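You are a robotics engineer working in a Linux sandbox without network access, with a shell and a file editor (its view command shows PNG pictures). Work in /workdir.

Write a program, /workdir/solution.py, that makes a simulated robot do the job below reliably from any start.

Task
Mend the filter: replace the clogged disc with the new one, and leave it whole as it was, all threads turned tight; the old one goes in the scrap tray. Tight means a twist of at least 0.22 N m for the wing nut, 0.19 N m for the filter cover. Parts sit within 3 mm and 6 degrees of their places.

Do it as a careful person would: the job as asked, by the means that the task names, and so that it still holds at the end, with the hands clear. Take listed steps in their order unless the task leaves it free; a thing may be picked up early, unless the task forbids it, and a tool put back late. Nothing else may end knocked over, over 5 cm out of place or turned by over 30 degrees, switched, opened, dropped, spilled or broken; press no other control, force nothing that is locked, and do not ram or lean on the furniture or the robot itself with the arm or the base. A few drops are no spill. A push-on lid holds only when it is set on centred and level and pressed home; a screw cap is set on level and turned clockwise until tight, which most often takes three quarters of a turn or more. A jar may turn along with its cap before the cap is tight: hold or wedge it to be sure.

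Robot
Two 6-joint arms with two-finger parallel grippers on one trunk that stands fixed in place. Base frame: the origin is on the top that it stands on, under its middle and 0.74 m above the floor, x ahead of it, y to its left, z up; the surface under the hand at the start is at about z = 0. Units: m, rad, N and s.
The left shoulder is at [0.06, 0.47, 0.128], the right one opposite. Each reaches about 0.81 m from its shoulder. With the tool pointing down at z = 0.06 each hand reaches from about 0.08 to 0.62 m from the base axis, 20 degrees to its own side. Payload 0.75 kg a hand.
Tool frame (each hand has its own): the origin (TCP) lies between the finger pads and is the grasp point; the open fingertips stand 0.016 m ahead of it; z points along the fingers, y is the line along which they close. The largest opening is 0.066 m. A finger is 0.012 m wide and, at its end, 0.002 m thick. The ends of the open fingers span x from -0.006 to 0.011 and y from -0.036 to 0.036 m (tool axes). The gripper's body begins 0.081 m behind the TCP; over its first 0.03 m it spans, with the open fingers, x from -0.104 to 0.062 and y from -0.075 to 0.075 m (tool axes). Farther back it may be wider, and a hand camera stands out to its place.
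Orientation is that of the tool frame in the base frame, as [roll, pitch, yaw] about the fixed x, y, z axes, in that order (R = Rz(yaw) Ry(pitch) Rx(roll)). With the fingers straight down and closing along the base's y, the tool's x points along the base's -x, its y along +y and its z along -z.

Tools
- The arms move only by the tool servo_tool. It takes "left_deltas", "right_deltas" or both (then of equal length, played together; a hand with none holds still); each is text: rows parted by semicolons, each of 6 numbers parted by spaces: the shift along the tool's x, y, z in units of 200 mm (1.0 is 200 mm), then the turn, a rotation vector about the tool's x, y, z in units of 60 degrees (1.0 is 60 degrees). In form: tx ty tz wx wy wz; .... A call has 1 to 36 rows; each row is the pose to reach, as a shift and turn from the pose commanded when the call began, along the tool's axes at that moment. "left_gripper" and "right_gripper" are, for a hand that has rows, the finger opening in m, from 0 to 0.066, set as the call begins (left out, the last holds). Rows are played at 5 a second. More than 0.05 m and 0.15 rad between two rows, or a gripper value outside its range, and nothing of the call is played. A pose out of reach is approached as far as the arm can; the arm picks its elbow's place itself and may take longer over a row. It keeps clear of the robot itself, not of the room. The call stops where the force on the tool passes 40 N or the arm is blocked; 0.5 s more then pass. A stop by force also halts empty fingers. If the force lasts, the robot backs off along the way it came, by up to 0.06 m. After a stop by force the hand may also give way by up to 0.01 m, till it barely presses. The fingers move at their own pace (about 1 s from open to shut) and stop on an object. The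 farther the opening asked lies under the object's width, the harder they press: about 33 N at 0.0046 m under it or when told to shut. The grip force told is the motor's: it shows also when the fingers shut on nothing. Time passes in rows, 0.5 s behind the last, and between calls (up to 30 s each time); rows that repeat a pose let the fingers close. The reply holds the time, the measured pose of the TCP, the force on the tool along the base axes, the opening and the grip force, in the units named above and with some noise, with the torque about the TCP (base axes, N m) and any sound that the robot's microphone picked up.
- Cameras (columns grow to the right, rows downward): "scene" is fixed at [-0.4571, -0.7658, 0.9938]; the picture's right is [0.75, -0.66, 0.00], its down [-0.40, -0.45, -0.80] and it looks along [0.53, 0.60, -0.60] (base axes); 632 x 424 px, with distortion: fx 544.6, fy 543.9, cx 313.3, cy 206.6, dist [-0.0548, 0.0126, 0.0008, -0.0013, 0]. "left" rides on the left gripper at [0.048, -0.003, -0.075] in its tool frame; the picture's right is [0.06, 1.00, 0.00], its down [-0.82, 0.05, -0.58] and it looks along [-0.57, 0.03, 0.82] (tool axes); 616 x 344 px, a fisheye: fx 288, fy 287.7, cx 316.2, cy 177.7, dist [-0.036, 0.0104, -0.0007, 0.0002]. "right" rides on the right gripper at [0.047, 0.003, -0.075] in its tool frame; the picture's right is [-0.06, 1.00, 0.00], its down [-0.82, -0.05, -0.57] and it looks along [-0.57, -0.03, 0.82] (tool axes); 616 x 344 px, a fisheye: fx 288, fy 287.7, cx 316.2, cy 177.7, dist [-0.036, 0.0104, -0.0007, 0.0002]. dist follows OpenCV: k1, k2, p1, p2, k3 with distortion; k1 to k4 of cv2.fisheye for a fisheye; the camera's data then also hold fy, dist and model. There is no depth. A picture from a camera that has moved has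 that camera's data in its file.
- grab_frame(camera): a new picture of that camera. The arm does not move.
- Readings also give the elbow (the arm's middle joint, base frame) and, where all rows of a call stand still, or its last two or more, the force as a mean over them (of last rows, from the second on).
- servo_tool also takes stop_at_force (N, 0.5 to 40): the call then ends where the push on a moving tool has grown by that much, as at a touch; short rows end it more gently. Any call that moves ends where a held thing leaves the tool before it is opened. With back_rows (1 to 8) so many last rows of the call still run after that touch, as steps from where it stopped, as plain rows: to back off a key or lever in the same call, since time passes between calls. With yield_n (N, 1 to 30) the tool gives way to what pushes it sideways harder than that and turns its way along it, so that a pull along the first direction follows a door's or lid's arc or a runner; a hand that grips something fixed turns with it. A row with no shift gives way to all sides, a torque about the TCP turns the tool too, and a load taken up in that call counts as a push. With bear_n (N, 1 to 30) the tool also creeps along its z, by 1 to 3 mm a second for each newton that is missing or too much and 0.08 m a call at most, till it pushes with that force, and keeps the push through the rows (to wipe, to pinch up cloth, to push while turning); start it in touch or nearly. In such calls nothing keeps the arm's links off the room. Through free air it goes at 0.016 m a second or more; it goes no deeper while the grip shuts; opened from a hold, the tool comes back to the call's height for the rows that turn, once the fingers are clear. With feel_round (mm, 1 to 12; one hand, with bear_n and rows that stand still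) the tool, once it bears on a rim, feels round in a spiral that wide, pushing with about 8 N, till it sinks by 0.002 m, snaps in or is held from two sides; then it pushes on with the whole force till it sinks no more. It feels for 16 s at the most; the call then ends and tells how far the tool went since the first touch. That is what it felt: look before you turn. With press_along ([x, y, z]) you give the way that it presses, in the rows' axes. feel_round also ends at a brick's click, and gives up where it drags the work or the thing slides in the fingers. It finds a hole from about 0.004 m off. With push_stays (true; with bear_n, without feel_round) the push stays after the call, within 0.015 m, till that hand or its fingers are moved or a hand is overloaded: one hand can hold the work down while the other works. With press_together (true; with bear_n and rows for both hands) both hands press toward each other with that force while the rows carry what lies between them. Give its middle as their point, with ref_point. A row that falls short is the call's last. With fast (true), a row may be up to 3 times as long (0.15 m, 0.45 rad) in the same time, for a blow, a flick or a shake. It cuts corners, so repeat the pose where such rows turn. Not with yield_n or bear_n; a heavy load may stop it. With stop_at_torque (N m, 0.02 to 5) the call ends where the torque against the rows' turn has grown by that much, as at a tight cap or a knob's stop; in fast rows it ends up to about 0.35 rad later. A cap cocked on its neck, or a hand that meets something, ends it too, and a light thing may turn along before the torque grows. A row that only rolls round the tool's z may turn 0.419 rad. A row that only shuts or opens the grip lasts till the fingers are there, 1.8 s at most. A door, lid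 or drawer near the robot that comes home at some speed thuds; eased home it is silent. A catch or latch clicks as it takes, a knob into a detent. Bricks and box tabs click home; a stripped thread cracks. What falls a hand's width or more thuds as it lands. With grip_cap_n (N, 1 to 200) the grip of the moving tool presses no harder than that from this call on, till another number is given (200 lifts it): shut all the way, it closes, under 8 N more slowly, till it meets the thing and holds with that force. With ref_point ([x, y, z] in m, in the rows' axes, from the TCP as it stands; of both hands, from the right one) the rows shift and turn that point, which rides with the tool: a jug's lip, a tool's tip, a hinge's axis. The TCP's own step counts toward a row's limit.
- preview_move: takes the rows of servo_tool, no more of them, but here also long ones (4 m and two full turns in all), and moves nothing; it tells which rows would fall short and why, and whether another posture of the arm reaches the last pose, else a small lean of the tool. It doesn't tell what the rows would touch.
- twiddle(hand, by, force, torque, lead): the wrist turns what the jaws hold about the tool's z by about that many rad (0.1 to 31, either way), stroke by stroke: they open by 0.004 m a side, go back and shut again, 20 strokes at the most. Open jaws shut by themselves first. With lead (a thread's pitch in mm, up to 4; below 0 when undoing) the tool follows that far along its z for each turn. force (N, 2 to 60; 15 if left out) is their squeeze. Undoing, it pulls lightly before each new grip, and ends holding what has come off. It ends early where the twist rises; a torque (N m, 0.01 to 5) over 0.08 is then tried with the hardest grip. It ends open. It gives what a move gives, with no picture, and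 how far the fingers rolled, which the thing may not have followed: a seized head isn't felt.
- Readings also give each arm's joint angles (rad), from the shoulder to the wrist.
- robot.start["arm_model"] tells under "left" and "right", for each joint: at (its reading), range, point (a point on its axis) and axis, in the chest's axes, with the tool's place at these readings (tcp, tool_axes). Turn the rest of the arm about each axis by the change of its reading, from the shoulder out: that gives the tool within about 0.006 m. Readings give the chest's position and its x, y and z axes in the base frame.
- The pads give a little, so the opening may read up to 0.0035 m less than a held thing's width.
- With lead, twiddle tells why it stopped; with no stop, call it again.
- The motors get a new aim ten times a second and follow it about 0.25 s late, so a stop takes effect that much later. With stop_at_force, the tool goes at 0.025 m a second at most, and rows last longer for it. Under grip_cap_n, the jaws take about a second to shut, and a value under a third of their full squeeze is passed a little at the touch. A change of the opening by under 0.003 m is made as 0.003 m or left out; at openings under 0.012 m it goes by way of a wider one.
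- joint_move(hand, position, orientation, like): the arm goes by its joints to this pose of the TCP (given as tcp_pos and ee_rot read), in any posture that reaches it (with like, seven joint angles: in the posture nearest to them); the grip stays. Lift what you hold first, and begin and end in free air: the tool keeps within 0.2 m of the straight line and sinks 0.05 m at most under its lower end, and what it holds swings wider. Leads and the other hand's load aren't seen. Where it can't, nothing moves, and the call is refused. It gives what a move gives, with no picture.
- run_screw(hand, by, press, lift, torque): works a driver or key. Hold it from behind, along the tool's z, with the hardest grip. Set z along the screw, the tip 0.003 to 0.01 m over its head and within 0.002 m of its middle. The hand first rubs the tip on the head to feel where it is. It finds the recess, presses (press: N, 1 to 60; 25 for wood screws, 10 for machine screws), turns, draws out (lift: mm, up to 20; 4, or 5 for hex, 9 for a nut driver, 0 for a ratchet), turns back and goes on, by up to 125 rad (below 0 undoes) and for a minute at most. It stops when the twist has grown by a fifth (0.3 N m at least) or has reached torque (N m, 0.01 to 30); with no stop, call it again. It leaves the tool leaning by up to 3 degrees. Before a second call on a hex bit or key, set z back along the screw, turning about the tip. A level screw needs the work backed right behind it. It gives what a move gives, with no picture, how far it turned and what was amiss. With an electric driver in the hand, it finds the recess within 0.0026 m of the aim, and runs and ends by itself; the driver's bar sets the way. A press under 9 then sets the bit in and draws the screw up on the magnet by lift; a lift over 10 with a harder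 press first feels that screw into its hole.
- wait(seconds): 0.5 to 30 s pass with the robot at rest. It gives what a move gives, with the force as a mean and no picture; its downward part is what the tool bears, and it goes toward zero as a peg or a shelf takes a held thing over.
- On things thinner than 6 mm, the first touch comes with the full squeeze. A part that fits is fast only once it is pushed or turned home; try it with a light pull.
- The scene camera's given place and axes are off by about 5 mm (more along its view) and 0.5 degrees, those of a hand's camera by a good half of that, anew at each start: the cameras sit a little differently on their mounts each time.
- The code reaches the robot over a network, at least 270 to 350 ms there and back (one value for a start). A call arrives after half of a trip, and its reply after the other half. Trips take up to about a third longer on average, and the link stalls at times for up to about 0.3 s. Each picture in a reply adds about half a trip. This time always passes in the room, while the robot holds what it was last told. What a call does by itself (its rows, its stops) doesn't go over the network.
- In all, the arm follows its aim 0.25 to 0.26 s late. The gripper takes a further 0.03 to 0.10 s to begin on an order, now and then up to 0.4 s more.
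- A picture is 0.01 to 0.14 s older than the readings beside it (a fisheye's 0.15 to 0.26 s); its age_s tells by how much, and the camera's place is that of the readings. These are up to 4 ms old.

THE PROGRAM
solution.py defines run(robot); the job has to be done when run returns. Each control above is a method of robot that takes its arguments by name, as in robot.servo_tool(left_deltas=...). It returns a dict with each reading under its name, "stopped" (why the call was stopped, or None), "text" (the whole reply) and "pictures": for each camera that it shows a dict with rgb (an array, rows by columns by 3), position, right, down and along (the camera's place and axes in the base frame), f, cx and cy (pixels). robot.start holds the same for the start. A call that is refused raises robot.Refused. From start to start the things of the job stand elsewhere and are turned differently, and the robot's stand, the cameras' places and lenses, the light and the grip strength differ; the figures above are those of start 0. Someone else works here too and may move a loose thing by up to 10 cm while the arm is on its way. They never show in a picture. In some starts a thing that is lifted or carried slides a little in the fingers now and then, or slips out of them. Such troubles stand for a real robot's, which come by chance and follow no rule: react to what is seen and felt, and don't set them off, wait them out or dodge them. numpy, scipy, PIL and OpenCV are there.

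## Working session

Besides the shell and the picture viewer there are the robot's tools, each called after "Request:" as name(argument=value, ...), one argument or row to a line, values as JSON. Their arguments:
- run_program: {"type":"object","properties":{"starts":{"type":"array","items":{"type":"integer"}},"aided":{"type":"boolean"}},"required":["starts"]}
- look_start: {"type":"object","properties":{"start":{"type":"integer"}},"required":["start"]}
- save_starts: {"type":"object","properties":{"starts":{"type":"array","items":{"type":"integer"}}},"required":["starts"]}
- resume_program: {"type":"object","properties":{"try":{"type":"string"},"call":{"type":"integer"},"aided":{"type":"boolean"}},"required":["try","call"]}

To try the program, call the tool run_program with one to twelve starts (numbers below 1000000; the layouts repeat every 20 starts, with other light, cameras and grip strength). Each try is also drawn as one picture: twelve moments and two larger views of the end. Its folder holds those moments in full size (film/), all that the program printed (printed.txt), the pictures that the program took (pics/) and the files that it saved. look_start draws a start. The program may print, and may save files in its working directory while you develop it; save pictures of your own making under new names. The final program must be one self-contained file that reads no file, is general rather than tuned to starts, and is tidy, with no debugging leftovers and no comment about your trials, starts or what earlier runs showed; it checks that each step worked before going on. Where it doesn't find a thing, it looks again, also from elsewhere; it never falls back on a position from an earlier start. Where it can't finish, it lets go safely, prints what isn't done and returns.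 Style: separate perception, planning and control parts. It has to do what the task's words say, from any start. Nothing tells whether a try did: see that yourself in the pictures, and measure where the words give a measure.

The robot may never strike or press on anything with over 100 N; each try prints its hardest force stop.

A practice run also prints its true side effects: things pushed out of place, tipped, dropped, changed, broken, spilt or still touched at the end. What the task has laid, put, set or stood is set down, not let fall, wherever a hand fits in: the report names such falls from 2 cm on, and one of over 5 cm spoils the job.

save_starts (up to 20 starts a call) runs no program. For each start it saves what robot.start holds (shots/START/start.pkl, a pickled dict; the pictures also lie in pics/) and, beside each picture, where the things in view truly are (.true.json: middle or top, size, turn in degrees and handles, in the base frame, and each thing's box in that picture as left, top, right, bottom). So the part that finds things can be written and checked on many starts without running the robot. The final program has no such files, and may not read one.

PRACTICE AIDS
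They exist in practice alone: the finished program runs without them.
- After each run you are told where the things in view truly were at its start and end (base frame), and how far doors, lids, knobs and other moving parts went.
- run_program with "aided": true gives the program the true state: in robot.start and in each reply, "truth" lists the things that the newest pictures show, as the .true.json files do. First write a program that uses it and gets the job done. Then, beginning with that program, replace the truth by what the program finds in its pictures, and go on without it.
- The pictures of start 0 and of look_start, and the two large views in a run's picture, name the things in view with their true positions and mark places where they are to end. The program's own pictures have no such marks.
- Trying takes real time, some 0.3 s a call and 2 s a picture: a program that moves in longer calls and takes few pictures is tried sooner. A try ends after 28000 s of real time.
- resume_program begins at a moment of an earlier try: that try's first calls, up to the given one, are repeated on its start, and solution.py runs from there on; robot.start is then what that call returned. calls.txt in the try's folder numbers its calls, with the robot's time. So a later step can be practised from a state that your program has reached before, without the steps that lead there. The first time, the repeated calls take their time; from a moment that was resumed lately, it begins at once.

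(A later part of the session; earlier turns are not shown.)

```bash
cd /workdir/src; cat p6_arm.py p7_hand.py
```

```text
# ----------------------------------------------------------------------------
# Control: one arm
# ----------------------------------------------------------------------------

class Link:
    """The robot, and its latest readings."""

    def __init__(self, robot):
        self.robot = robot
        self.reading = robot.start

    def call(self, name, **arguments):
        try:
            reply = getattr(self.robot, name)(**arguments)
        except self.robot.Refused as refusal:
            raise Trouble(f"{name} was refused: {refusal}") from None
        if "left_tcp_pos" in reply:
            self.reading = reply
        return reply


class Drag:
    """How far the soft joints trail their aims, by sag and by friction; refined with every free move."""

    SAG = np.array([0, 0.0033, 0.0028, 0, 0.003, 0])
    FRICTION = np.array([0.003, 0.004, 0.002, 0.003, 0.003, 0.004])
    LOAD_FRICTION = np.array([0, 0.0018, 0.0015, 0, 0.002, 0])

    def __init__(self, kinematics):
        self.kinematics = kinematics
        self.extra = np.zeros((6, 2))
        self.spread = np.tile(np.eye(2) * 0.004 ** 2, (6, 1, 1))

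    def lead(self, q, way):
        """How far each joint's aim has to lie ahead of it to move it the given way (-1, 0, 1)."""
        T, points, axes = self.kinematics.chain(q)
        weights = [((points[1] + points[2]) / 2, 7.8), ((points[2] + points[4]) / 2, 6.9),
                   (T[:3, 3] - 0.12 * T[:3, 2], 8.8)]
        load = np.zeros(6)
        for joint, first in ((1, 0), (2, 1), (4, 2)):
            load[joint] = sum(np.cross(p - points[joint], [0, 0, -w]) @ axes[joint] for p, w in weights[first:])
        friction = np.maximum(self.FRICTION + self.LOAD_FRICTION * np.abs(load) + self.extra[:, 1], 0)
        return self.extra[:, 0] - self.SAG * load + way * friction

    def doubt(self, sag, friction=0.0):
        self.spread += np.diag([sag, friction]) ** 2

    def learn(self, way, miss):
        for joint in np.nonzero(way)[0]:
            slope = np.array([1, way[joint]])
            gain = self.spread[joint] @ slope / (slope @ self.spread[joint] @ slope + 0.001 ** 2)
            self.extra[joint] += gain * np.clip(miss[joint], -0.03, 0.03)
            self.spread[joint] -= np.outer(gain, slope @ self.spread[joint])


class Arm:
    """Moves a hand to true poses: it allows for the joints' offsets, sag and friction."""

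    STILL = 0.0012
    GRAIN = np.array([0.01, 0.01, 0.01, 0.03, 0.03, 0.1])

    def __init__(self, link, hand):
        start = link.robot.start
        self.link, self.hand = link, hand
        self.kinematics = Kinematics(start["arm_model"][hand],
                                     pose(start["chest position"], np.array(start["chest axes"]).T))
        self.errors = ArmErrors(self.kinematics)
        self.drag = Drag(self.kinematics)
        self.aim, self.anchored = self.joints, False

    # -- readings

    def read(self, name):
        return self.link.reading[f"{self.hand}_{name}"]

    @property
    def tool_read(self):
        return pose(self.read("tcp_pos"), Rotation.from_euler("xyz", self.read("ee_rot")).as_matrix())

    @property
    def joints(self):
        """The joint readings, sharpened by the finer reading of the tool's position."""
        q = np.array(self.read("joint angles"))[Kinematics.JOINTS]
        T, J = self.kinematics.jacobian(q)
        trust = np.array([5, 5, 5, 0.4, 0.4, 0.4])
        A = J * trust[:, None]
        return q + np.linalg.solve(A.T @ A + np.eye(6), A.T @ (pose_gap(self.tool_read, T) * trust))

    @property
    def tool(self):
        return self.kinematics.forward(self.joints + self.errors.joints)

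    @property
    def width(self):
        return self.read("grip_width")

    @property
    def twist(self):
        """The torque about the vertical that the wrist's motor reports."""
        return self.read("moment")[2]

    def look(self):
        """A picture of the hand's camera, taken at rest and placed at its true pose."""
        for _ in range(3):
            before = self.tool_read[:3, 3]
            self.link.call("wait", seconds=0.5)
            if np.linalg.norm(self.tool_read[:3, 3] - before) < 0.002:
                break
        view = View(self.link.call("grab_frame", camera=self.hand)["pictures"][self.hand])
        view.hand, view.joints, view.tool_read, view.width = self.hand, self.joints, self.tool_read, self.width
        self.errors.place(view)
        return view

    # -- poses

    def bearing(self, point):
        return self.kinematics.bearing(point)

    def pose_at(self, point, tilt=0.0, turn=0.0, roll=0.0):
        """The tool at a point with its fingers down, leaning forward by `tilt`.

        Forward is away from the shoulder, turned by `turn` about the vertical."""
        axes = rotation([0, 0, self.bearing(point) + turn]) @ rotation([0, -tilt, 0]) @ np.diag([-1.0, 1, -1])
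        return pose(point, axes @ rotation([0, 0, roll]))

    def reach(self, target):
        """Joint readings at which the tool truly has this pose, or None if it is out of reach."""
        q = self.kinematics.reach(target)
        return None if q is None else q - self.errors.joints

    def solve(self, target, seed=None):
        """The like for a pose close to known joint readings."""
        seed = self.joints if seed is None else seed
        q = self.kinematics.inverse(target, seed + self.errors.joints)
        return None if q is None else q - self.errors.joints

    # -- motion

    def anchor(self):
        """Sets the commanded pose, from which all rows count, to a known value. For free air only."""
        aim = self.joints + self.drag.lead(self.joints, 0)
        T = self.kinematics.forward(aim)
        self.link.call("joint_move", hand=self.hand, position=T[:3, 3].tolist(), like=self.read("joint angles"),
                       orientation=Rotation.from_matrix(T[:3, :3]).as_euler("xyz").tolist())
        self.aim, self.anchored = aim, True

    def spaced(self, aims):
        """The aims, with more put in between wherever a row would be too long."""
        spaced = [self.aim]
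        for aim in aims:
            gap = pose_gap(self.kinematics.forward(aim), self.kinematics.forward(spaced[-1]))
            turn = 0.14 if np.any(aim[:5] != spaced[-1][:5]) else 0.4
            count = 1 + int(max(np.linalg.norm(gap[:3]) / 0.045, np.linalg.norm(gap[3:]) / turn))
            spaced += list(np.linspace(spaced[-1], aim, count + 1)[1:])
        return spaced[1:]

    def play(self, aims, **options):
        """Plays joint aims as rows, in as few calls as can be."""
        aims = self.spaced(aims)
        for batch in (aims[first:first + 36] for first in range(0, len(aims), 36)):
            base = np.linalg.inv(self.kinematics.forward(self.aim))
            steps = [base @ self.kinematics.forward(aim) for aim in batch]
            rows = [np.r_[T[:3, 3] / 0.2, rotation_vector(T[:3, :3]) / (np.pi / 3)] for T in steps]
            options[f"{self.hand}_deltas"] = "; ".join(" ".join(f"{v:.5f}" for v in row) for row in rows)
            reply = self.link.call("servo_tool", **options)
            self.aim = batch[-1]
            if reply["stopped"]:
                self.aim, self.anchored = self.joints, False
                self.drag.doubt(0.005)
                break
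        return reply

    def drive(self, path, learn=True, **options):
        """Leads the joints along a path of joint readings."""
        start = q = self.joints
        aim, way, aims = self.aim, np.zeros(6), []
        for goal in path:
            moving = np.abs(goal - q) > self.STILL
            way = np.where(moving, np.sign(goal - q), way)
            q = np.where(moving, goal, q)
            aim = np.where(way != 0, q + self.drag.lead(q, way), aim)
            aims.append(aim)
        reply = self.play(aims, **options)
        if reply["stopped"]:
            return reply
        travel = min(np.abs(q - start)[:5].max(), 0.5)
        self.drag.doubt(0.0005 + 0.006 * travel, 0.0003 + 0.003 * travel)
        if learn:
            self.drag.learn(way, q - self.joints)
        return reply

    def line(self, q, target, step=0.025, turn=0.1):
        """Joint path along which the tool goes straight to the target."""
        start = self.kinematics.forward(q + self.errors.joints)
        gap = pose_gap(target, start)
        count = int(max(1, np.ceil(np.linalg.norm(gap[:3]) / step), np.ceil(np.linalg.norm(gap[3:]) / turn)))
        path = []
        for part in np.arange(1, count + 1) / count:
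            q = self.solve(pose(start[:3, 3] + gap[:3] * part, rotation(gap[3:] * part) @ start[:3, :3]), q)
            if q is None:
                raise Trouble("out of reach")
            path.append(q)
        return path

    def swing(self, start, end, step=0.03, turn=0.11):
        """Joint path on which all joints go evenly from one set of readings to another."""
        poses = [self.kinematics.forward(q) for q in np.linspace(start, end, 21)]
        gaps = np.array([pose_gap(b, a) for a, b in zip(poses, poses[1:])])
        rows = 20 * max(np.linalg.norm(gaps[:, :3], axis=1).max() / step, np.linalg.norm(gaps[:, 3:], axis=1).max() / turn)
        return list(np.linspace(start, end, int(rows) + 2)[1:])

    def move(self, *targets, step=0.025, **options):
        path = []
        for target in targets:
            path += self.line(path[-1] if path else self.joints, target, step)
        return self.drive(path + path[-1:], **options)

    def settle(self, target, aside, height, tries=4):
        """Closes in on a pose; the light wrist joints take up what the heavy ones leave over."""
        for _ in range(tries):
            q = self.joints
            T, J = self.kinematics.jacobian(q + self.errors.joints)
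            gap = pose_gap(target, T)
            allowed = np.array([aside, aside, height, 0.012, 0.012, 0.03])
            if np.all(np.abs(gap) < allowed):
                break
            A = J / allowed[:, None]
            change = np.linalg.solve(A.T @ A + np.diag(self.GRAIN ** -2.0), A.T @ (gap / allowed))
            self.drive([q + change] * 2)

    def spin(self, roll, turn=0.38, **options):
        """Turns the last joint alone to the given reading, by `turn` in each row."""
        start = self.joints
        end = np.r_[start[:5], roll]
        count = int(abs(roll - start[5]) / turn) + 1
        return self.drive([start + (end - start) * part for part in np.r_[np.linspace(0, 1, count + 1)[1:], 1]], **options)

    def grip(self, width, **options):
        options[f"{self.hand}_gripper"] = width
        return self.play([self.aim], **options)


# ----------------------------------------------------------------------------
# Control: handling the parts
# ----------------------------------------------------------------------------

class Hand:
    """What one arm does with the parts."""

    NUDGES = [radius * heading(angle) for radius in (0.002, 0.004) for angle in np.radians([0, 180, 90, 270, 45, 225, 135, 315])]

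    def __init__(self, arm, scene):
        self.arm, self.scene = arm, scene
        self.side = np.sign(arm.kinematics.shoulder[1])
        self.part = self.grasp = self.tilt = None
        self.threading = False

    # -- moving about

    def check(self, reply, expected=None):
        """Notices a part that has left the fingers, and a move that was cut short."""
        stop = reply["stopped"]
        if self.part and stop:
            self.arm.link.call("wait", seconds=1.0)
        if self.part and self.arm.width < self.part.width - 0.006:
            part, foot, self.part = self.part, self.held_foot(), None
            part.pose = upright(at(foot, 0))
            raise Trouble(f"the {part.name} slipped out of the fingers")
        if stop and not (expected and expected in stop):
            raise Trouble(f"a move {stop}")
        return bool(stop)

    def travel(self, target):
        if not self.arm.anchored:
            self.arm.anchor()
        outline = hand_outline(self.arm.width)
        if self.part:
            outline = np.vstack([outline, transform(self.grasp, self.part.shape.hull)])
        self.check(self.arm.drive(route(self.arm, self.scene, target, outline, but=self.part)))

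    def move(self, *targets, **options):
        self.check(self.arm.move(*targets, **options))

    def rest(self):
        target = self.arm.pose_at([0.22, 0.33 * self.side, 0.30])
        if np.abs(pose_gap(target, self.arm.tool)).max() > 0.03:
            self.travel(target)

    def draw_back(self):
        """Opens the fingers and takes them up from whatever they are near."""
        self.release()
        for rise in (HOVER, 0.02, 0.01):
            if self.arm.reach(raised(self.arm.tool, rise)) is not None:
                self.move(raised(self.arm.tool, rise), learn=False)
                break
        if self.arm.width < OPEN - 0.003:
            self.release()

    def look_around(self, spot):
        views = []
        for target in lookouts(self.arm, spot):
            self.travel(target)
            view = self.arm.look()
            views.append(view.without(transform(view.tool @ self.grasp, self.part.shape.hull)) if self.part else view)
        return views

    # -- taking

    def hover(self, part, tilt, turn):
        """A picture of a part from just above its grasp."""
        self.travel(raised(grasp_pose(self.arm, part, part.foot, tilt, turn), HOVER))
        return self.arm.look()

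    def confirm(self, part, view, slack=0.0005):
        """Makes sure that a picture shows the part where it is thought to be, and notes its exact place."""
        fit = fit_level([view], part, part.pose, slack)
        shift = np.linalg.norm(fit.pose[:2, 3] - part.foot[:2])
        if fit.quality < 0.7 or (self.scene.on_filter(part) and shift > 0.005):
            raise Trouble(f"the {part.name} is not where it should be")
        part.pose = upright(at(fit.pose[:3, 3], part.foot[2]), yaw_of(fit.pose))

    def sight(self, part, tilt, turn):
        self.confirm(part, self.hover(part, tilt, turn))

    def seize(self, part, tilt, turn):
        """Brings the open fingers round a part, and shuts them."""
        target = grasp_pose(self.arm, part, part.foot, tilt, turn)
        gap = pose_gap(target, self.arm.tool)
        if gap[2] < -0.025:
            self.move(raised(target, 0.022), target, step=0.012, learn=False)
        elif np.abs(gap).max() > 0.02 or np.abs(gap[:3]).max() > 0.0015:
            self.move(target, step=0.012, learn=False)
        if self.arm.tool[2, 3] > target[2, 3] + 0.006:
            raise Trouble(f"the fingers met something beside the {part.name}")
        self.arm.settle(target, 0.0011, 0.0025 if part.thread else 0.0015)
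        if abs(self.arm.tool[2, 3] - target[2, 3]) > (0.003 if part.thread else 0.002):
            self.arm.settle(target, 0.0025, 0.0015)
        grasp = np.linalg.inv(self.arm.tool) @ part.pose
        self.arm.grip(0.0)
        note('seized', part.name, self.arm.width, pose_gap(self.arm.tool, target) * [1000, 1000, 1000, 57.3, 57.3, 57.3])  #DEV
        if abs(self.arm.width - part.width) > 0.003:
            raise Trouble(f"the fingers did not shut on the {part.name}")
        grasp[1, 3] -= transform(grasp, [0, 0, part.hold])[1]
        self.part, self.grasp, self.tilt = part, grasp, tilt

    def release(self, opening=OPEN):
        self.part, self.threading = None, False
        self.arm.grip(opening)

    def lift(self):
        """Lifts the held part clear of the bench or of the spindle."""
        foot = self.held_foot()
        if self.scene.free_height(foot) > foot[2]:
            self.move(raised(self.arm.tool, self.scene.free_height(foot) - foot[2]), step=0.015)

    def take(self, part, tilt, turn):
        self.sight(part, tilt, turn)
        self.seize(part, tilt, wing_turn(self.arm, part, turn - np.pi / 2) if part.winged else turn)
        part.done = False
        self.lift()

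    # -- putting

    def held_foot(self):
        return (self.arm.tool @ self.grasp)[:3, 3]

    def pose_for(self, foot, turn):
        """The tool's pose at which the held part stands level at `foot`."""
        axes = self.arm.pose_at(foot, self.tilt, turn)[:3, :3]
        up = axes @ self.grasp[:3, 2]
        axes = rotation(np.cross(up, [0, 0, 1]) / np.sinc(np.arccos(min(up[2], 1)) / np.pi)) @ axes
        return pose(foot - axes @ self.grasp[:3, 3], axes)

    def measure(self):
        """Looks at how the part lies in the fingers; returns the picture, or None if that did not show it."""
        view = self.arm.look()
        self.check({"stopped": None})
        found = fit_held(view, self.part, self.grasp)
        if found is None:
            return None
        self.grasp = found
        return view

    def lower(self, foot, turn):
        """Lowers the held part toward a place; tells whether it got there."""
        self.move(self.pose_for(foot, turn), step=0.01, learn=False)
        note('lower', foot * 1000, (self.held_foot() - foot) * 1000)  #DEV
        return self.held_foot()[2] < foot[2] + 0.005

    def leave(self, foot):
        """Lets go of the part, draws back, and sees that it stands at `foot`."""
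        part = self.part
        part.pose = upright(foot, yaw_of(self.arm.tool @ self.grasp))
        self.draw_back()
        view = self.arm.look()
        self.confirm(part, view)
        return view

    def present(self, foot, turn):
        """Holds the part just above a place, and looks at it."""
        self.travel(self.pose_for(foot + [0, 0, 0.03], turn))
        return self.measure()

    def set_down(self, foot, turn):
        if not self.lower(foot - [0, 0, 0.0015], turn) and self.held_foot()[2] > foot[2] + 0.008:
            self.scene.shunned.append(Block(upright(foot), 0.02, 0.02))
            raise Trouble(f"the {self.part.name} met something on its way down")
        return self.leave(foot)

    def park(self):
        """Sets the held part down on a free place of the bench."""
        foot = parking_place(self.arm, self.scene, self.part, self.tilt)
        turn = best_turn(self.arm, self.scene, self.part, foot, self.tilt)[1]
        self.present(foot, turn)
        self.set_down(foot, turn)

    def slip_on(self, axis, bottom, turn):
        """Lowers the held part over the spindle till its foot is at `bottom`; where it catches, it is tried a little aside."""
        self.travel(self.pose_for(at(axis, SPINDLE_TOP + 0.012), turn))
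        if self.measure() is None:
            raise Trouble(f"the {self.part.name} has shifted in the fingers")
        above = self.pose_for(at(axis, SPINDLE_TOP + 0.006), turn)
        self.move(above)
        self.arm.settle(above, 0.0008, 0.003)
        drop = SPINDLE_TOP - bottom + 0.0015
        levels = SPINDLE_TOP - np.linspace(0, drop, int(drop / 0.017) + 2)[1:]
        middle, nudges = axis, list(self.NUDGES)
        for level in levels:
            while not self.lower(at(middle, level), turn):
                if not nudges:
                    raise Trouble(f"the {self.part.name} does not go over the spindle")
                clear, before, middle = self.held_foot()[2] + 0.004, middle, axis + nudges.pop(0)
                self.move(*(self.pose_for(at(xy, clear), turn) for xy in (before, middle)), learn=False)
                self.arm.settle(self.pose_for(at(middle, clear), turn), 0.0008, 0.003, tries=2)

    # -- threads

    def wind_to(self, part, turn):
        """Rolls the open hand about the axis of a threaded part."""
        self.check(self.arm.spin(self.arm.reach(grasp_pose(self.arm, part, part.foot, 0, turn))[5]))

    def stroke(self, turn, pace, **options):
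        """Turns the held part along its thread; tells whether the twist ended the stroke."""
        part, before, self.threading = self.part, self.arm.joints[5], True
        reply = self.arm.spin(self.arm.reach(grasp_pose(self.arm, part, part.foot, 0, turn))[5], pace, learn=False, **options)
        self.follow(before)
        note('stroke', round(np.degrees(self.arm.joints[5] - before)), part.foot * 1000, self.arm.twist, self.arm.width)  #DEV
        return self.check(reply, expected="torque")

    def follow(self, roll):
        """Notes how far the held part has gone along its thread since the wrist stood at `roll`."""
        turned = self.side * (self.arm.joints[5] - roll)
        self.part.pose = self.part.pose @ upright([0, 0, self.part.thread.pitch * turned / (2 * np.pi)], turned)
        self.part.pose[2, 3] = np.clip(self.part.foot[2], self.part.seat - 0.001, self.part.seat + self.part.thread.length)

    def comes_free(self):
        """Tries the held part with a light pull."""
        aim, before = self.arm.aim, self.arm.tool
        self.move(raised(before, 0.009), learn=False)
        free = self.arm.tool[2, 3] > before[2, 3] + 0.003
        note('pull', (self.arm.tool[2, 3] - before[2, 3]) * 1000)  #DEV
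        self.check(self.arm.play([aim]))
        self.threading = not free
        return free

    def unscrew(self, part):
        """Turns a part till it is off its thread; ends holding it."""
        thread, part.done = part.thread, False
        for count in range(thread.strokes):
            start = wing_turn(self.arm, part, -2.9) if part.winged else -thread.swing
            self.wind_to(part, start)
            self.seize(part, 0, start)
            self.stroke(thread.swing, 0.38 if count else 0.14)
            if part.foot[2] > part.seat + 0.88 * thread.length and self.comes_free():
                return
            self.release(part.width + 0.018)
        raise Trouble(f"the {part.name} does not come off")

    def screw(self, part):
        """Turns a part that sits on its thread till it is tight; ends with the fingers open."""
        thread = part.thread
        for count in range(thread.strokes):
            if self.part is None:
                start = wing_turn(self.arm, part, 2.9 - np.pi) if part.winged else thread.swing
                self.wind_to(part, start)
                self.seize(part, 0, start)
            far = part.foot[2] - thread.pitch * thread.swing / np.pi > part.seat + 0.0015
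            stiff = self.stroke(-thread.swing, 0.3 if far and count else 0.1, stop_at_torque=0.15 if far else 0.1)
            tight = (stiff or self.arm.twist > 0.2) and self.tighten()
            self.release(part.width + 0.018)
            if tight:
                return
        raise Trouble(f"the {part.name} does not get tight")

    def tighten(self):
        """Turns on in small steps; tells whether the twist got well past what makes the thread tight."""
        wanted, before, tight = 1.5 * self.part.thread.tight + WRIST_FRICTION, self.arm.joints[5], False
        for _ in range(30):
            aim = self.arm.aim - [0, 0, 0, 0, 0, self.side * (0.03 if abs(self.arm.twist) > 0.7 * wanted else 0.06)]
            if tight or abs(aim[5]) > 2.95:
                break
            self.check(self.arm.play([aim] * 3))
            tight = self.arm.twist > wanted
            note('tighten', self.arm.twist, round(np.degrees(self.arm.joints[5] - before), 1))  #DEV
        self.follow(before)
        self.check(self.arm.play([np.r_[self.arm.aim[:5], self.arm.joints[5]]]))
        return tight
```

```bash
cd /workdir/src; cat p8_job.py; cat ../exp/devtools.py ../exp/off.py
```

```text
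# ----------------------------------------------------------------------------
# The job
# ----------------------------------------------------------------------------

class Job:
    """Takes the filter apart, swaps the disc and builds the filter up again."""

    TRIES = 6
    SURVEY = [(0.22, 0.33, 0.30, 0, 0, -50), (0.20, 0.22, 0.30, 0, 0, 0), (0.22, 0.13, 0.29, 0, 0, 70),
              (0.22, 0.13, 0.29, 0, 0, 150), (0.20, 0.20, 0.30, 20, 90, 90), (0.22, 0.02, 0.30, 22, 0, 0),
              (0.22, 0.13, 0.29, 0, 0, -70), (0.22, 0.13, 0.29, 0, 0, -150), (0.22, 0.03, 0.30, 22, 0, -165),
              (0.20, 0.20, 0.30, 20, -90, -165), (0.20, 0.30, 0.30, 0, 0, -100)]

    def __init__(self, robot):
        link = Link(robot)
        self.scene = Scene()
        self.left, self.right = self.hands = [Hand(Arm(link, name), self.scene) for name in ("left", "right")]
        self.cover, self.nut, self.ring, self.new = new_cover(), new_nut(), new_ring(), new_disc("red", 0)
        self.discs, self.axes = [], {}

    def use(self, hand):
        """Sends the other arm to its rest."""
        for other in self.hands:
            if other is not hand:
                other.rest()
        return hand

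    # -- looking

    def survey(self):
        views = []
        for hand in self.hands:
            self.use(hand).rest()
            for x, y, z, *angles in self.SURVEY:
                tilt, turn, roll = np.radians(angles)
                hand.travel(hand.arm.pose_at([x, y * hand.side, z], tilt, turn * hand.side, roll * hand.side))
                views.append(hand.arm.look())
        return views

    def get_bearings(self):
        """Calibrates both arms and maps the bench."""
        scene, errors = self.scene, {hand.arm.hand: hand.arm.errors for hand in self.hands}
        views = self.survey()
        calibrate(errors, views, None, (25,))
        miss = calibrate(errors, views, Block(find_filter(views), 1, size=BOARD_SIZE), (8, 3))
        note('calibrated', miss, *[np.degrees(e.joints) for e in errors.values()])  #DEV
        keep_views('survey', views)  #DEV
        if miss is None or miss > 0.0015:
            raise Trouble("the pictures of the bench do not agree")
        scene.filter, scene.tray = find_filter(views), find_tray(views)
        if scene.tray is None:
            raise Trouble("the scrap tray is not to be seen")
        scene.map_bench(views)
        for part in (self.cover, self.nut, self.ring):
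            part.pose, part.done = raised(scene.filter, part.seat), True
        scene.parts = [self.cover, self.nut, self.ring, self.new]
        self.new.pose = search(views, scene, self.new)
        if self.new.pose is None:
            raise Trouble("the new disc is not to be seen")

    def outlooks(self, spot):
        """Sets of pictures in which to look for a thing: first from close by, then of the whole bench."""
        for hand in sorted(self.hands, key=lambda hand: -hand.side * spot[1]):
            if len(list(lookouts(hand.arm, spot))) > 1 and not any(other.part for other in self.hands if other is not hand):
                yield self.use(hand).look_around(spot)
        if not any(hand.part for hand in self.hands):
            yield self.survey()

    def find(self, part):
        for views in self.outlooks(part.foot.copy()):
            keep_views('search', views)  #DEV
            found = search(views, self.scene, part)
            if found is not None:
                part.pose = found
                return
        raise Trouble(f"the {part.name} is not to be seen")

    def find_tray(self):
        for views in self.outlooks(self.scene.tray[:3, 3]):
            found = find_tray(views)
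            if found is not None:
                self.scene.tray = found
                return
        raise Trouble("the scrap tray is not to be seen")

    # -- taking apart

    def take_off_cover(self, cover):
        if not self.scene.on_filter(cover):
            return
        hand, tilt = self.use(self.left), cover.tilts[0]
        hand.sight(cover, tilt, 0)
        hand.move(grasp_pose(hand.arm, cover, cover.foot + [0, 0, 0.003], 0, 0))
        hand.unscrew(cover)
        hand.release()
        cover.pose[2, 3] = cover.seat + cover.thread.length
        hand.wind_to(cover, 0)
        hand.move(raised(grasp_pose(hand.arm, cover, cover.foot, tilt, 0), HOVER))
        hand.take(cover, tilt, 0)
        hand.park()

    def take_off_nut(self, nut):
        if not self.scene.on_filter(nut):
            return
        hand = self.use(self.left)
        hand.sight(nut, 0, np.pi / 2)
        self.axes.setdefault(hand, nut.foot[:2].copy())
        hand.move(grasp_pose(hand.arm, nut, nut.foot + [0, 0, 0.002], 0, np.pi / 2), step=0.012)
        hand.unscrew(nut)
        hand.lift()
        hand.park()

    def take_off(self, part):
        if self.scene.on_filter(part):
            self.use(self.left).take(part, part.tilts[0], 0)
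            self.left.park()

    def identify(self, layer):
        """Adds the disc that now lies on top of the stack to the known parts."""
        hand, disc = self.use(self.left), new_disc("dull", layer)
        disc.pose = place = upright(at(self.axes[hand], disc.seat))
        view = hand.hover(disc, disc.tilts[0], 0)
        disc = new_disc(top_colour(view, disc.foot + [0, 0, DISC.height]), layer)
        disc.pose, disc.done = place, disc.colour != "dull"
        hand.confirm(disc, view)
        self.discs.append(disc)
        self.scene.parts.append(disc)

    def scrap(self, disc):
        hand, tilt, first, second = plan_carry(self.hands, self.scene, disc, at(self.scene.tray[:3, 3], TRAY_FLOOR))
        self.use(hand).sight(disc, tilt, first)
        if self.scene.on_filter(disc):
            self.axes.setdefault(hand, disc.foot[:2].copy())
        hand.seize(disc, tilt, first)
        hand.lift()
        for _ in range(3):
            foot = at(self.scene.tray[:3, 3], TRAY_FLOOR)
            cost, second = best_turn(hand.arm, self.scene, disc, foot, tilt)
            if not np.isfinite(cost):
                break
            view = hand.present(foot, second) or hand.arm.look()
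            if over_tray(view, view.tool @ hand.grasp):
                view = hand.set_down(foot, second)
                disc.done = over_tray(view, disc.pose)
                break
            self.find_tray()
        if not disc.done:
            raise Trouble("the clogged disc did not get into the tray")

    # -- putting together

    def put_on(self, part):
        if self.scene.on_filter(part) and abs(part.foot[2] - part.seat) < 0.002:
            self.use(self.left).sight(part, part.tilts[0], 0)
        else:
            hand, tilt, first, second = plan_carry(self.hands, self.scene, part, at(self.scene.axis, part.seat))
            self.use(hand).take(part, tilt, first)
            axis = self.axes.get(hand, self.scene.axis)
            hand.slip_on(axis, part.seat, second)
            hand.leave(at(axis, part.seat))
        part.done = True

    def put_on_nut(self, nut):
        hand = self.use(self.left)
        axis, start = self.axes[hand], nut.seat + nut.thread.length
        if self.scene.on_filter(nut):
            hand.sight(nut, 0, np.pi / 2)
            hand.move(grasp_pose(hand.arm, nut, nut.foot + [0, 0, 0.002], 0, np.pi / 2), step=0.012)
        else:
            hand.take(nut, 0, wing_turn(hand.arm, nut, -np.pi / 2))
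            hand.slip_on(axis, start, np.pi / 2)
            nut.pose = upright(at(axis, start), yaw_of(hand.arm.tool @ hand.grasp))
        hand.screw(nut)
        hand.draw_back()
        self.check_seat(hand, nut)

    def put_on_cover(self, cover):
        hand, tilt = self.use(self.left), cover.tilts[0]
        axis, start = self.axes[hand], cover.seat + cover.thread.length
        if self.scene.on_filter(cover):
            hand.sight(cover, tilt, 0)
        else:
            hand.take(cover, tilt, best_turn(hand.arm, self.scene, cover, cover.foot, tilt)[1])
            hand.slip_on(axis, start, 0)
            hand.leave(at(axis, start))
        hand.move(grasp_pose(hand.arm, cover, cover.foot + [0, 0, 0.003], 0, 0))
        hand.screw(cover)
        hand.wind_to(cover, 0)
        hand.move(raised(grasp_pose(hand.arm, cover, cover.foot, tilt, 0), HOVER))
        self.check_seat(hand, cover)

    def check_seat(self, hand, part):
        """Makes sure that a tight part has gone all the way down its thread."""
        if part.foot[2] > part.seat + 0.003:
            raise Trouble(f"the {part.name} got tight too soon")
        part.pose[2, 3] = part.seat
        hand.confirm(part, hand.arm.look())
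        part.done = True

    # -- the order of things

    def empty_hands(self):
        for hand in self.hands:
            if hand.part and not hand.threading:
                hand.lift()
                hand.park()
            elif hand.arm.width < OPEN - 0.003 or hand.arm.tool[2, 3] < 0.22:
                hand.draw_back()

    def do(self, step, *arguments):
        """Carries out a step. After a trouble the hands are emptied, the part is looked for, and the step is tried again."""
        checkpoint(self, step.__name__, arguments)  #DEV
        for count in range(self.TRIES):
            try:
                if count:
                    self.empty_hands()
                    if arguments and isinstance(arguments[0], Part):
                        self.find(arguments[0])
                return step(*arguments)
            except Trouble as trouble:
                note('TROUBLE', trouble)  #DEV
                print(f"Trouble: {trouble}.")
        raise Trouble("too many troubles in one step")

    def mend(self):
        self.do(self.get_bearings)
        self.do(self.take_off_cover, self.cover)
        self.do(self.take_off_nut, self.nut)
        self.do(self.take_off, self.ring)
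        for layer in reversed(range(LAYERS)):
            self.do(self.identify, layer)
            if self.discs[-1].colour == "dull":
                break
            self.do(self.take_off, self.discs[-1])
        else:
            raise Trouble("none of the discs looks clogged")
        *sound, clogged = self.discs
        self.do(self.scrap, clogged)
        self.new.seat = clogged.seat
        for part in [self.new, *sound[::-1], self.ring]:
            self.do(self.put_on, part)
        self.do(self.put_on_nut, self.nut)
        self.do(self.put_on_cover, self.cover)

    def withdraw(self):
        """Sets down whatever is still held, and takes both hands away."""
        self.empty_hands()
        self.use(None)

    def undone(self):
        left = [f"the {part.name} is not in its place" for part in self.scene.parts or [self.new] if not part.done]
        return left + ["the clogged disc is still in the filter"] * all(disc.colour != "dull" for disc in self.discs)


def run(robot):
    robot = recorded(robot)  #DEV
    job = Job(robot)
    for stage in (job.mend, lambda: job.do(job.withdraw)):
        try:
            stage()
        except Trouble as trouble:
            print(f"Stopped: {trouble}.")
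    print("Not done: " + "; ".join(job.undone()) + "." if job.undone() else "The filter is mended.")
import pickle,builtins,os,time,io,resource
import numpy as np
np.set_printoptions(precision=1,suppress=True,linewidth=200)
ACTIVE=os.path.basename(os.path.dirname(os.getcwd()))=='runs'
_F=None; N=[0]; LAST={}; T0=time.time()
def note(*a):
    global _F
    if ACTIVE:
        if _F is None: _F=open('trace.txt','w')
        builtins.print(*a,file=_F,flush=True)
    elif os.environ.get('NOTE'): builtins.print(*a)
def _keep(v): return {k:x for k,x in v.__dict__.items() if k not in('tints','clear')}
def _append(f,x):
    with open(f,'ab') as o: pickle.dump(x,o)
def keep_views(tag,views):
    if ACTIVE: _append('views.pkl',dict(tag=tag,views=[_keep(v) for v in views],call=N[0],truth=LAST.get('truth')))
def record(kind,part,views,guess,fit):
    if not ACTIVE: return
    if len(views)==1: _append('fits.pkl',dict(kind=kind,name=part.name,colour=part.colour,views=[_keep(v) for v in views],guess=guess.copy(),pose=fit.pose.copy(),quality=fit.quality,call=N[0],truth=LAST.get('truth')))
    ts=[t for t in LAST.get('truth') or [] if t['name']==part.name.replace('new ','') and 'centre' in t]
    if ts:
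        c=fit.pose[:3,3]+fit.pose[:3,2]*part.shape.height/2; t=min(ts,key=lambda t:np.linalg.norm(c-t['centre']))
        note('      truth',t['name'],np.array(t['centre'])*1000,'yaw',t['yaw'],'tilt',t['tilt'],'fit-truth',(c-t['centre'])*1000)
class _P(pickle.Pickler):
    def persistent_id(s,o):
        if type(o).__name__=='Link': return 'link'
        if isinstance(o,type) and o.__module__ in('<run_path>','sol'): return o.__name__
        if type(o).__name__=='Shape':
            for k,v in LAST['globals'].items():
                if v is o: return k
def checkpoint(job,name,arguments):
    note('STEP',name,*[getattr(a,'name',a) for a in arguments],'call',N[0],'real',round(time.time()-T0),'MB',resource.getrusage(resource.RUSAGE_SELF).ru_maxrss//1024)
    if not ACTIVE: return
    LAST['globals']=type(job).mend.__globals__
    os.makedirs('state',exist_ok=True)
    with open(f'state/{N[0]}.pkl','wb') as o: _P(o).dump((job,name,arguments))
def restore(path,g,link=None):
    class U(pickle.Unpickler):
        def persistent_load(s,k): return link if k=='link' else g[k]
    return U(open(path,'rb')).load()
class recorded:
    def __init__(s,robot): s.r=robot; s.start=robot.start; s.Refused=robot.Refused
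    def __getattr__(s,name):
        def f(**kw):
            r=getattr(s.r,name)(**kw); N[0]+=1
            h=kw.get('hand') or kw.get('camera') or ('left' if 'left_deltas' in kw else 'right' if 'right_deltas' in kw else None)
            if 'truth' in r: LAST['truth']=r['truth']
            if name not in('wait','grab_frame') and h:
                extra=[l[:170] for l in r['text'].split('\n') if not l.startswith(('left_','right_','chest','t:')) and 'joints allow' not in l]
                opts={k:v for k,v in kw.items() if not k.endswith('deltas') and k not in('hand','position','like','orientation')}
                note(f"  #{N[0]} {name[:5]} {h[0]} n={kw.get(h+'_deltas','').count(';')+1} {opts or ''} t={r['t']} p={np.array(r[h+'_tcp_pos'])*1000} F={r[h+'_ft_force']} Mz={r[h+'_moment'][2]} w={r[h+'_grip_width']} q6={r[h+'_joint angles'][6]}",*extra)
            elif name=='grab_frame': note(f'  #{N[0]} pic {h}')
            return r
        return f
import sol,pickle,glob,time
from sol import *
np.set_printoptions(precision=2,suppress=True,linewidth=170)
def read_pose(r,h): return pose(r[h+'_tcp_pos'],Rotation.from_euler('xyz',r[h+'_ee_rot']).as_matrix())
def load(run):
    L=pickle.load(open(sorted(glob.glob(f'/workdir/runs/{run}*/log.pkl'),key=len)[0],'rb')); out=[]; last=None
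    for i,(tag,h,kw,r) in enumerate(L):
        if 'left_tcp_pos' in r: last=r
        for n,p in r.get('pictures',{}).items():
            v=View(p); v.hand=n; v.tag=tag; v.i=i+1; v.truth=r.get('truth'); v.read=last
            if n!='scene':
                v.joints=np.array(last[n+'_joint angles'])[Kinematics.JOINTS]; v.tool_read=read_pose(last,n)
            out.append(v)
    return out
def kins(s):
    st=pickle.load(open(f'/workdir/shots/{s%20}/start.pkl','rb')); ch=pose(st['chest position'],np.eye(3))
    return {h:Kinematics(st['arm_model'][h],ch) for h in('left','right')}
def wr(f,im): cv2.imwrite(f,im[...,::-1] if im.ndim==3 else im)
def draw(v,curves,scale=3,crop=None,gamma=0.7):
    im=(255*(v.rgb/255.)**gamma).astype(np.uint8)
    x0,y0,x1,y1=crop or (0,0,im.shape[1],im.shape[0])
    im=cv2.resize(im[y0:y1,x0:x1],None,fx=scale,fy=scale,interpolation=cv2.INTER_CUBIC)
    for i,c in enumerate(curves):
        c=np.asarray(c); uv=v.project(c) if c.shape[-1]==3 else c
        uv=(uv-[x0,y0]+0.5)*scale-0.5
        col=[(0,255,0),(255,0,255),(0,255,255),(255,255,0)][i%4]
        for p in uv.reshape(-1,2):
            if np.isfinite(p).all() and np.abs(p).max()<1e4: cv2.circle(im,tuple(np.round(p*16).astype(int)),16,col,-1,cv2.LINE_AA,4)
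    return im
def placed(run,s):
    V=load(run); K=kins(s); cal=pickle.load(open(f'/workdir/tmp/cal{s}.pkl','rb'))
    for v in V:
        if v.hand in K:
            E=ArmErrors(K[v.hand]); E.values=cal[v.hand]; E.place(v)
    return V
def zoom(v,P,size=0.035,n=500,curves=(),gamma=1.0):
    """virtual pinhole view towards P, upright"""
    P=np.asarray(P,float); d=P-v.position; D=np.linalg.norm(d); d/=D
    up=np.array([0,0,1.]) if abs(d[2])<0.95 else np.array([1.,0,0])
    r=np.cross(d,up); r/=np.linalg.norm(r); u=np.cross(r,d)
    a=np.linspace(-size,size,n); G=P+a[None,:,None]*r-a[:,None,None]*u
    uv=v.project(G).astype(np.float32); im=cv2.remap(v.rgb,uv[...,0],uv[...,1],cv2.INTER_CUBIC)
    im=np.ascontiguousarray((255*(im/255.)**gamma).astype(np.uint8))
    for i,c in enumerate(curves):
        c=np.asarray(c,float).reshape(-1,3)-v.position; c=c*D/(c@d)[:,None]
        for x,y in zip(c@r,-(c@u)):
            cv2.circle(im,(int((x+size)/2/size*(n-1)*16),int((y+size)/2/size*(n-1)*16)),16,[(0,255,0),(255,0,255),(0,255,255),(255,255,0)][i%4],-1,cv2.LINE_AA,4)
    return im
def tile(ims,c,f='/workdir/tmp/m.png'):
    ims=list(ims)+[np.zeros_like(ims[0])]*(-len(ims)%c)
    wr(f,np.vstack([np.hstack(ims[i:i+c]) for i in range(0,len(ims),c)]))
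def survey_views(run):
    s=int(run.split('start')[1]); V=[v for v in load(run) if v.hand!='scene'][:22]; K=kins(s); E={h:ArmErrors(K[h]) for h in K}
    class A(Arm):
        def __init__(a,v,h): a.kinematics=K[h]; a.hand=h; a.link=type('L',(),{'reading':v.read})
    for v in V: v.joints=A(v,v.hand).joints; v.width=v.read[v.hand+'_grip_width']
    T={}
    for v in V:
        for t in v.truth or []:
            if 'centre' in t: T[t['name']]=t
    return V,E,T
def calibrated(s,suffix=''):
    V,E,T=survey_views(f'013_start{s}'); cal=pickle.load(open(f'/workdir/tmp/cal{s}{suffix}.pkl','rb'))
    for h in E: E[h].values=cal[h]
    for v in V: E[v.hand].place(v)
    return V,E,T
ALL=[0,1,3,4,5,7,8,9,10,11,12,13]
def stream(f):
    with open(f,'rb') as i:
        while True:
            try: x=pickle.load(i)
            except EOFError: return
            yield from (x if isinstance(x,list) else [x])
def fits(run,file='fits'):
    for f in sorted(glob.glob(f'/workdir/runs/{run}/{file}.pkl')):
        for r in stream(f):
            vs=[]
            for d in r['views']:
                v=View.__new__(View); v.__dict__.update(d); vs.append(v)
            r['views']=vs; r['run']=f.split('/')[-2]; yield r
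def part_of(r):
    n=r['name']
    return new_cover() if 'cover' in n else new_nut() if 'nut' in n else new_ring() if 'ring' in n else new_disc(r['colour'],0)
def show(r,T=None,size=0.04,n=300,shape=None,text=None,gamma=0.8,z=None):
    v=r['views'][0]; p=part_of(r); T=r['pose'] if T is None else T; shape=shape or p.shape
    e=transform(T,shape.edges(transform(np.linalg.inv(T),v.position))[0])
    im=zoom(v,transform(T,[0,0,p.hold if z is None else z]),size,n,[e[::2]],gamma)
    cv2.putText(im,text or f"{r['run'][4:]} #{r['call']} {r['kind']} {r['quality']:.2f}",(3,13),0,0.45,(255,255,255),1,cv2.LINE_AA)
    return im
```

```bash
cd /workdir; ls runs | tail -30; grep -n -A14 "STEP put_on_nut" runs/016_start2/trace.txt | cut -c1-220 | head -20; grep -n "lower\|stroke\|pull" runs/016_start2/trace.txt | sed -n '1,22p' | cut -c1-200; cat shots/0/*/000_scene.true.json 2>/dev/null | head -c 600; ls shots/0
```

```text
013_start11
013_start12
013_start13
013_start3
013_start4
013_start5
013_start7
013_start8
013_start9
014_start0
014_start10
014_start4
015_start0
015_start1
015_start10
015_start2
015_start3
015_start4
015_start5
015_start6
016_start1
016_start10
016_start11
016_start12
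016_start2
016_start3
016_start5
016_start7
016_start8
016_start9
569:STEP put_on_nut wing nut call 420 real 1202 MB 285
570-  #421 servo l n=15  t=845.4 p=[213.1 226.5  64. ] F=[0.8, -0.9, 3.9] Mz=-0.01 w=0.0659 q6=-0.056
571-  #423 pic left
572-fit wing nut [219.8 226.6   0. ] [ 0.3  0.1 -0.1] 34 1.0
573-      truth wing nut [216. 224.  10.] yaw -147.0 tilt 0 fit-truth [ 4.   2.6 -0.2]
574-  #424 servo l n=5  t=849.9 p=[212.2 226.7  24.2] F=[0.9, -1.5, 4.4] Mz=-0.02 w=0.0659 q6=-0.052
575-  #425 servo l n=2  t=851.2 p=[212.3 226.2  23.7] F=[-2.9, 6.6, 0.4] Mz=0.03 w=0.0659 q6=-0.044
576-  #426 servo l n=2  t=852.5 p=[213.3 224.5  23.5] F=[-5.2, 7.1, 0.0] Mz=0.06 w=0.0659 q6=-0.044
577-  #427 servo l n=2  t=853.8 p=[212.8 226.9  25. ] F=[-0.7, -0.4, -6.0] Mz=0.06 w=0.0659 q6=-0.044
578-  #428 servo l n=2  t=855.0 p=[214.9 225.9  25.1] F=[0.5, -1.9, -4.1] Mz=0.0 w=0.0659 q6=-0.047
579-  #429 servo l n=1 {'left_gripper': 0.0} t=857.0 p=[215.2 225.9  25.2] F=[-0.1, -2.4, -0.3] Mz=-0.01 w=0.0408 q6=-0.056
580-seized wing nut 0.0408 [ 1.  -0.2  0.6 -0.1 -0.1  0. ]
581-  #430 servo l n=3  t=858.5 p=[215.  226.3  53.9] F=[-0.2, 1.2, -6.6] Mz=0.04 w=0.0408 q6=-0.049
582-  #431 servo l n=23  t=864.1 p=[237.4  55.  203.7] F=[7.1, -13.1, 5.4] Mz=-0.03 w=0.0408 q6=1.511
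583-  #433 pic left
73:stroke 298 [244.7  52.9  52.5] -0.12 0.0378
80:stroke 297 [244.7  52.9  55. ] -0.13 0.0381
86:stroke 298 [244.7  52.9  57.4] -0.1 0.0381
93:stroke 298 [244.7  52.9  59. ] -0.06 0.0381
95:pull 7.628016360775813
114:lower [250.  345.   -1.5] [ 5.7 -3.3  4.1]
131:stroke 204 [243.4  54.  148.7] -0.11 0.0408
139:stroke 179 [243.4  54.  149.3] -0.05 0.0408
146:stroke 180 [243.4  54.  150. ] -0.08 0.0408
152:stroke 180 [243.4  54.  150.6] -0.08 0.0408
158:stroke 180 [243.4  54.  151.2] -0.11 0.0408
164:stroke 180 [243.4  54.  151.8] -0.06 0.0408
170:stroke 180 [243.4  54.  152.5] -0.06 0.0408
177:stroke 180 [243.4  54.  153.1] -0.08 0.0408
184:stroke 179 [243.4  54.  153.7] -0.03 0.0408
190:stroke 180 [243.4  54.  154.3] -0.05 0.0408
197:stroke 181 [243.4  54.  155. ] -0.08 0.0408
204:stroke 179 [243.4  54.  155.6] -0.05 0.0408
206:pull 7.716452173888749
214:lower [220.  225.   -1.5] [-0.1  1.6  2. ]
236:lower [145.  195.   -1.5] [ 1.7 -1.1  1.8]
262:lower [325.  210.   -1.5] [ 0.1 -1.9  1. ]
{"time_s": 0.0, "things": [{"name": "disc", "centre": [0.1, -0.039, 0.007], "size": [0.046, 0.046, 0.014], "yaw": 150.0, "tilt": 0, "foot_top_z": [0.0, 0.014], "box": [284, 289, 302, 306]}, {"name": "yellow disc", "centre": [0.29, 0.0, 0.087], "size": [0.046, 0.046, 0.014], "yaw": -90.0, "tilt": 0, "foot_top_z": [0.08, 0.094], "box": [331, 232, 349, 240]}, {"name": "blue disc", "centre": [0.29, 0.0, 0.101], "size": [0.046, 0.046, 0.014], "yaw": -90.0, "tilt": 0, "foot_top_z": [0.094, 0.108], "box": [331, 228, 349, 236]}, {"name": "yellow disc", "centre": [0.29, 0.0, 0.115], "size": [0.046, 0.0pics
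start.pkl
```

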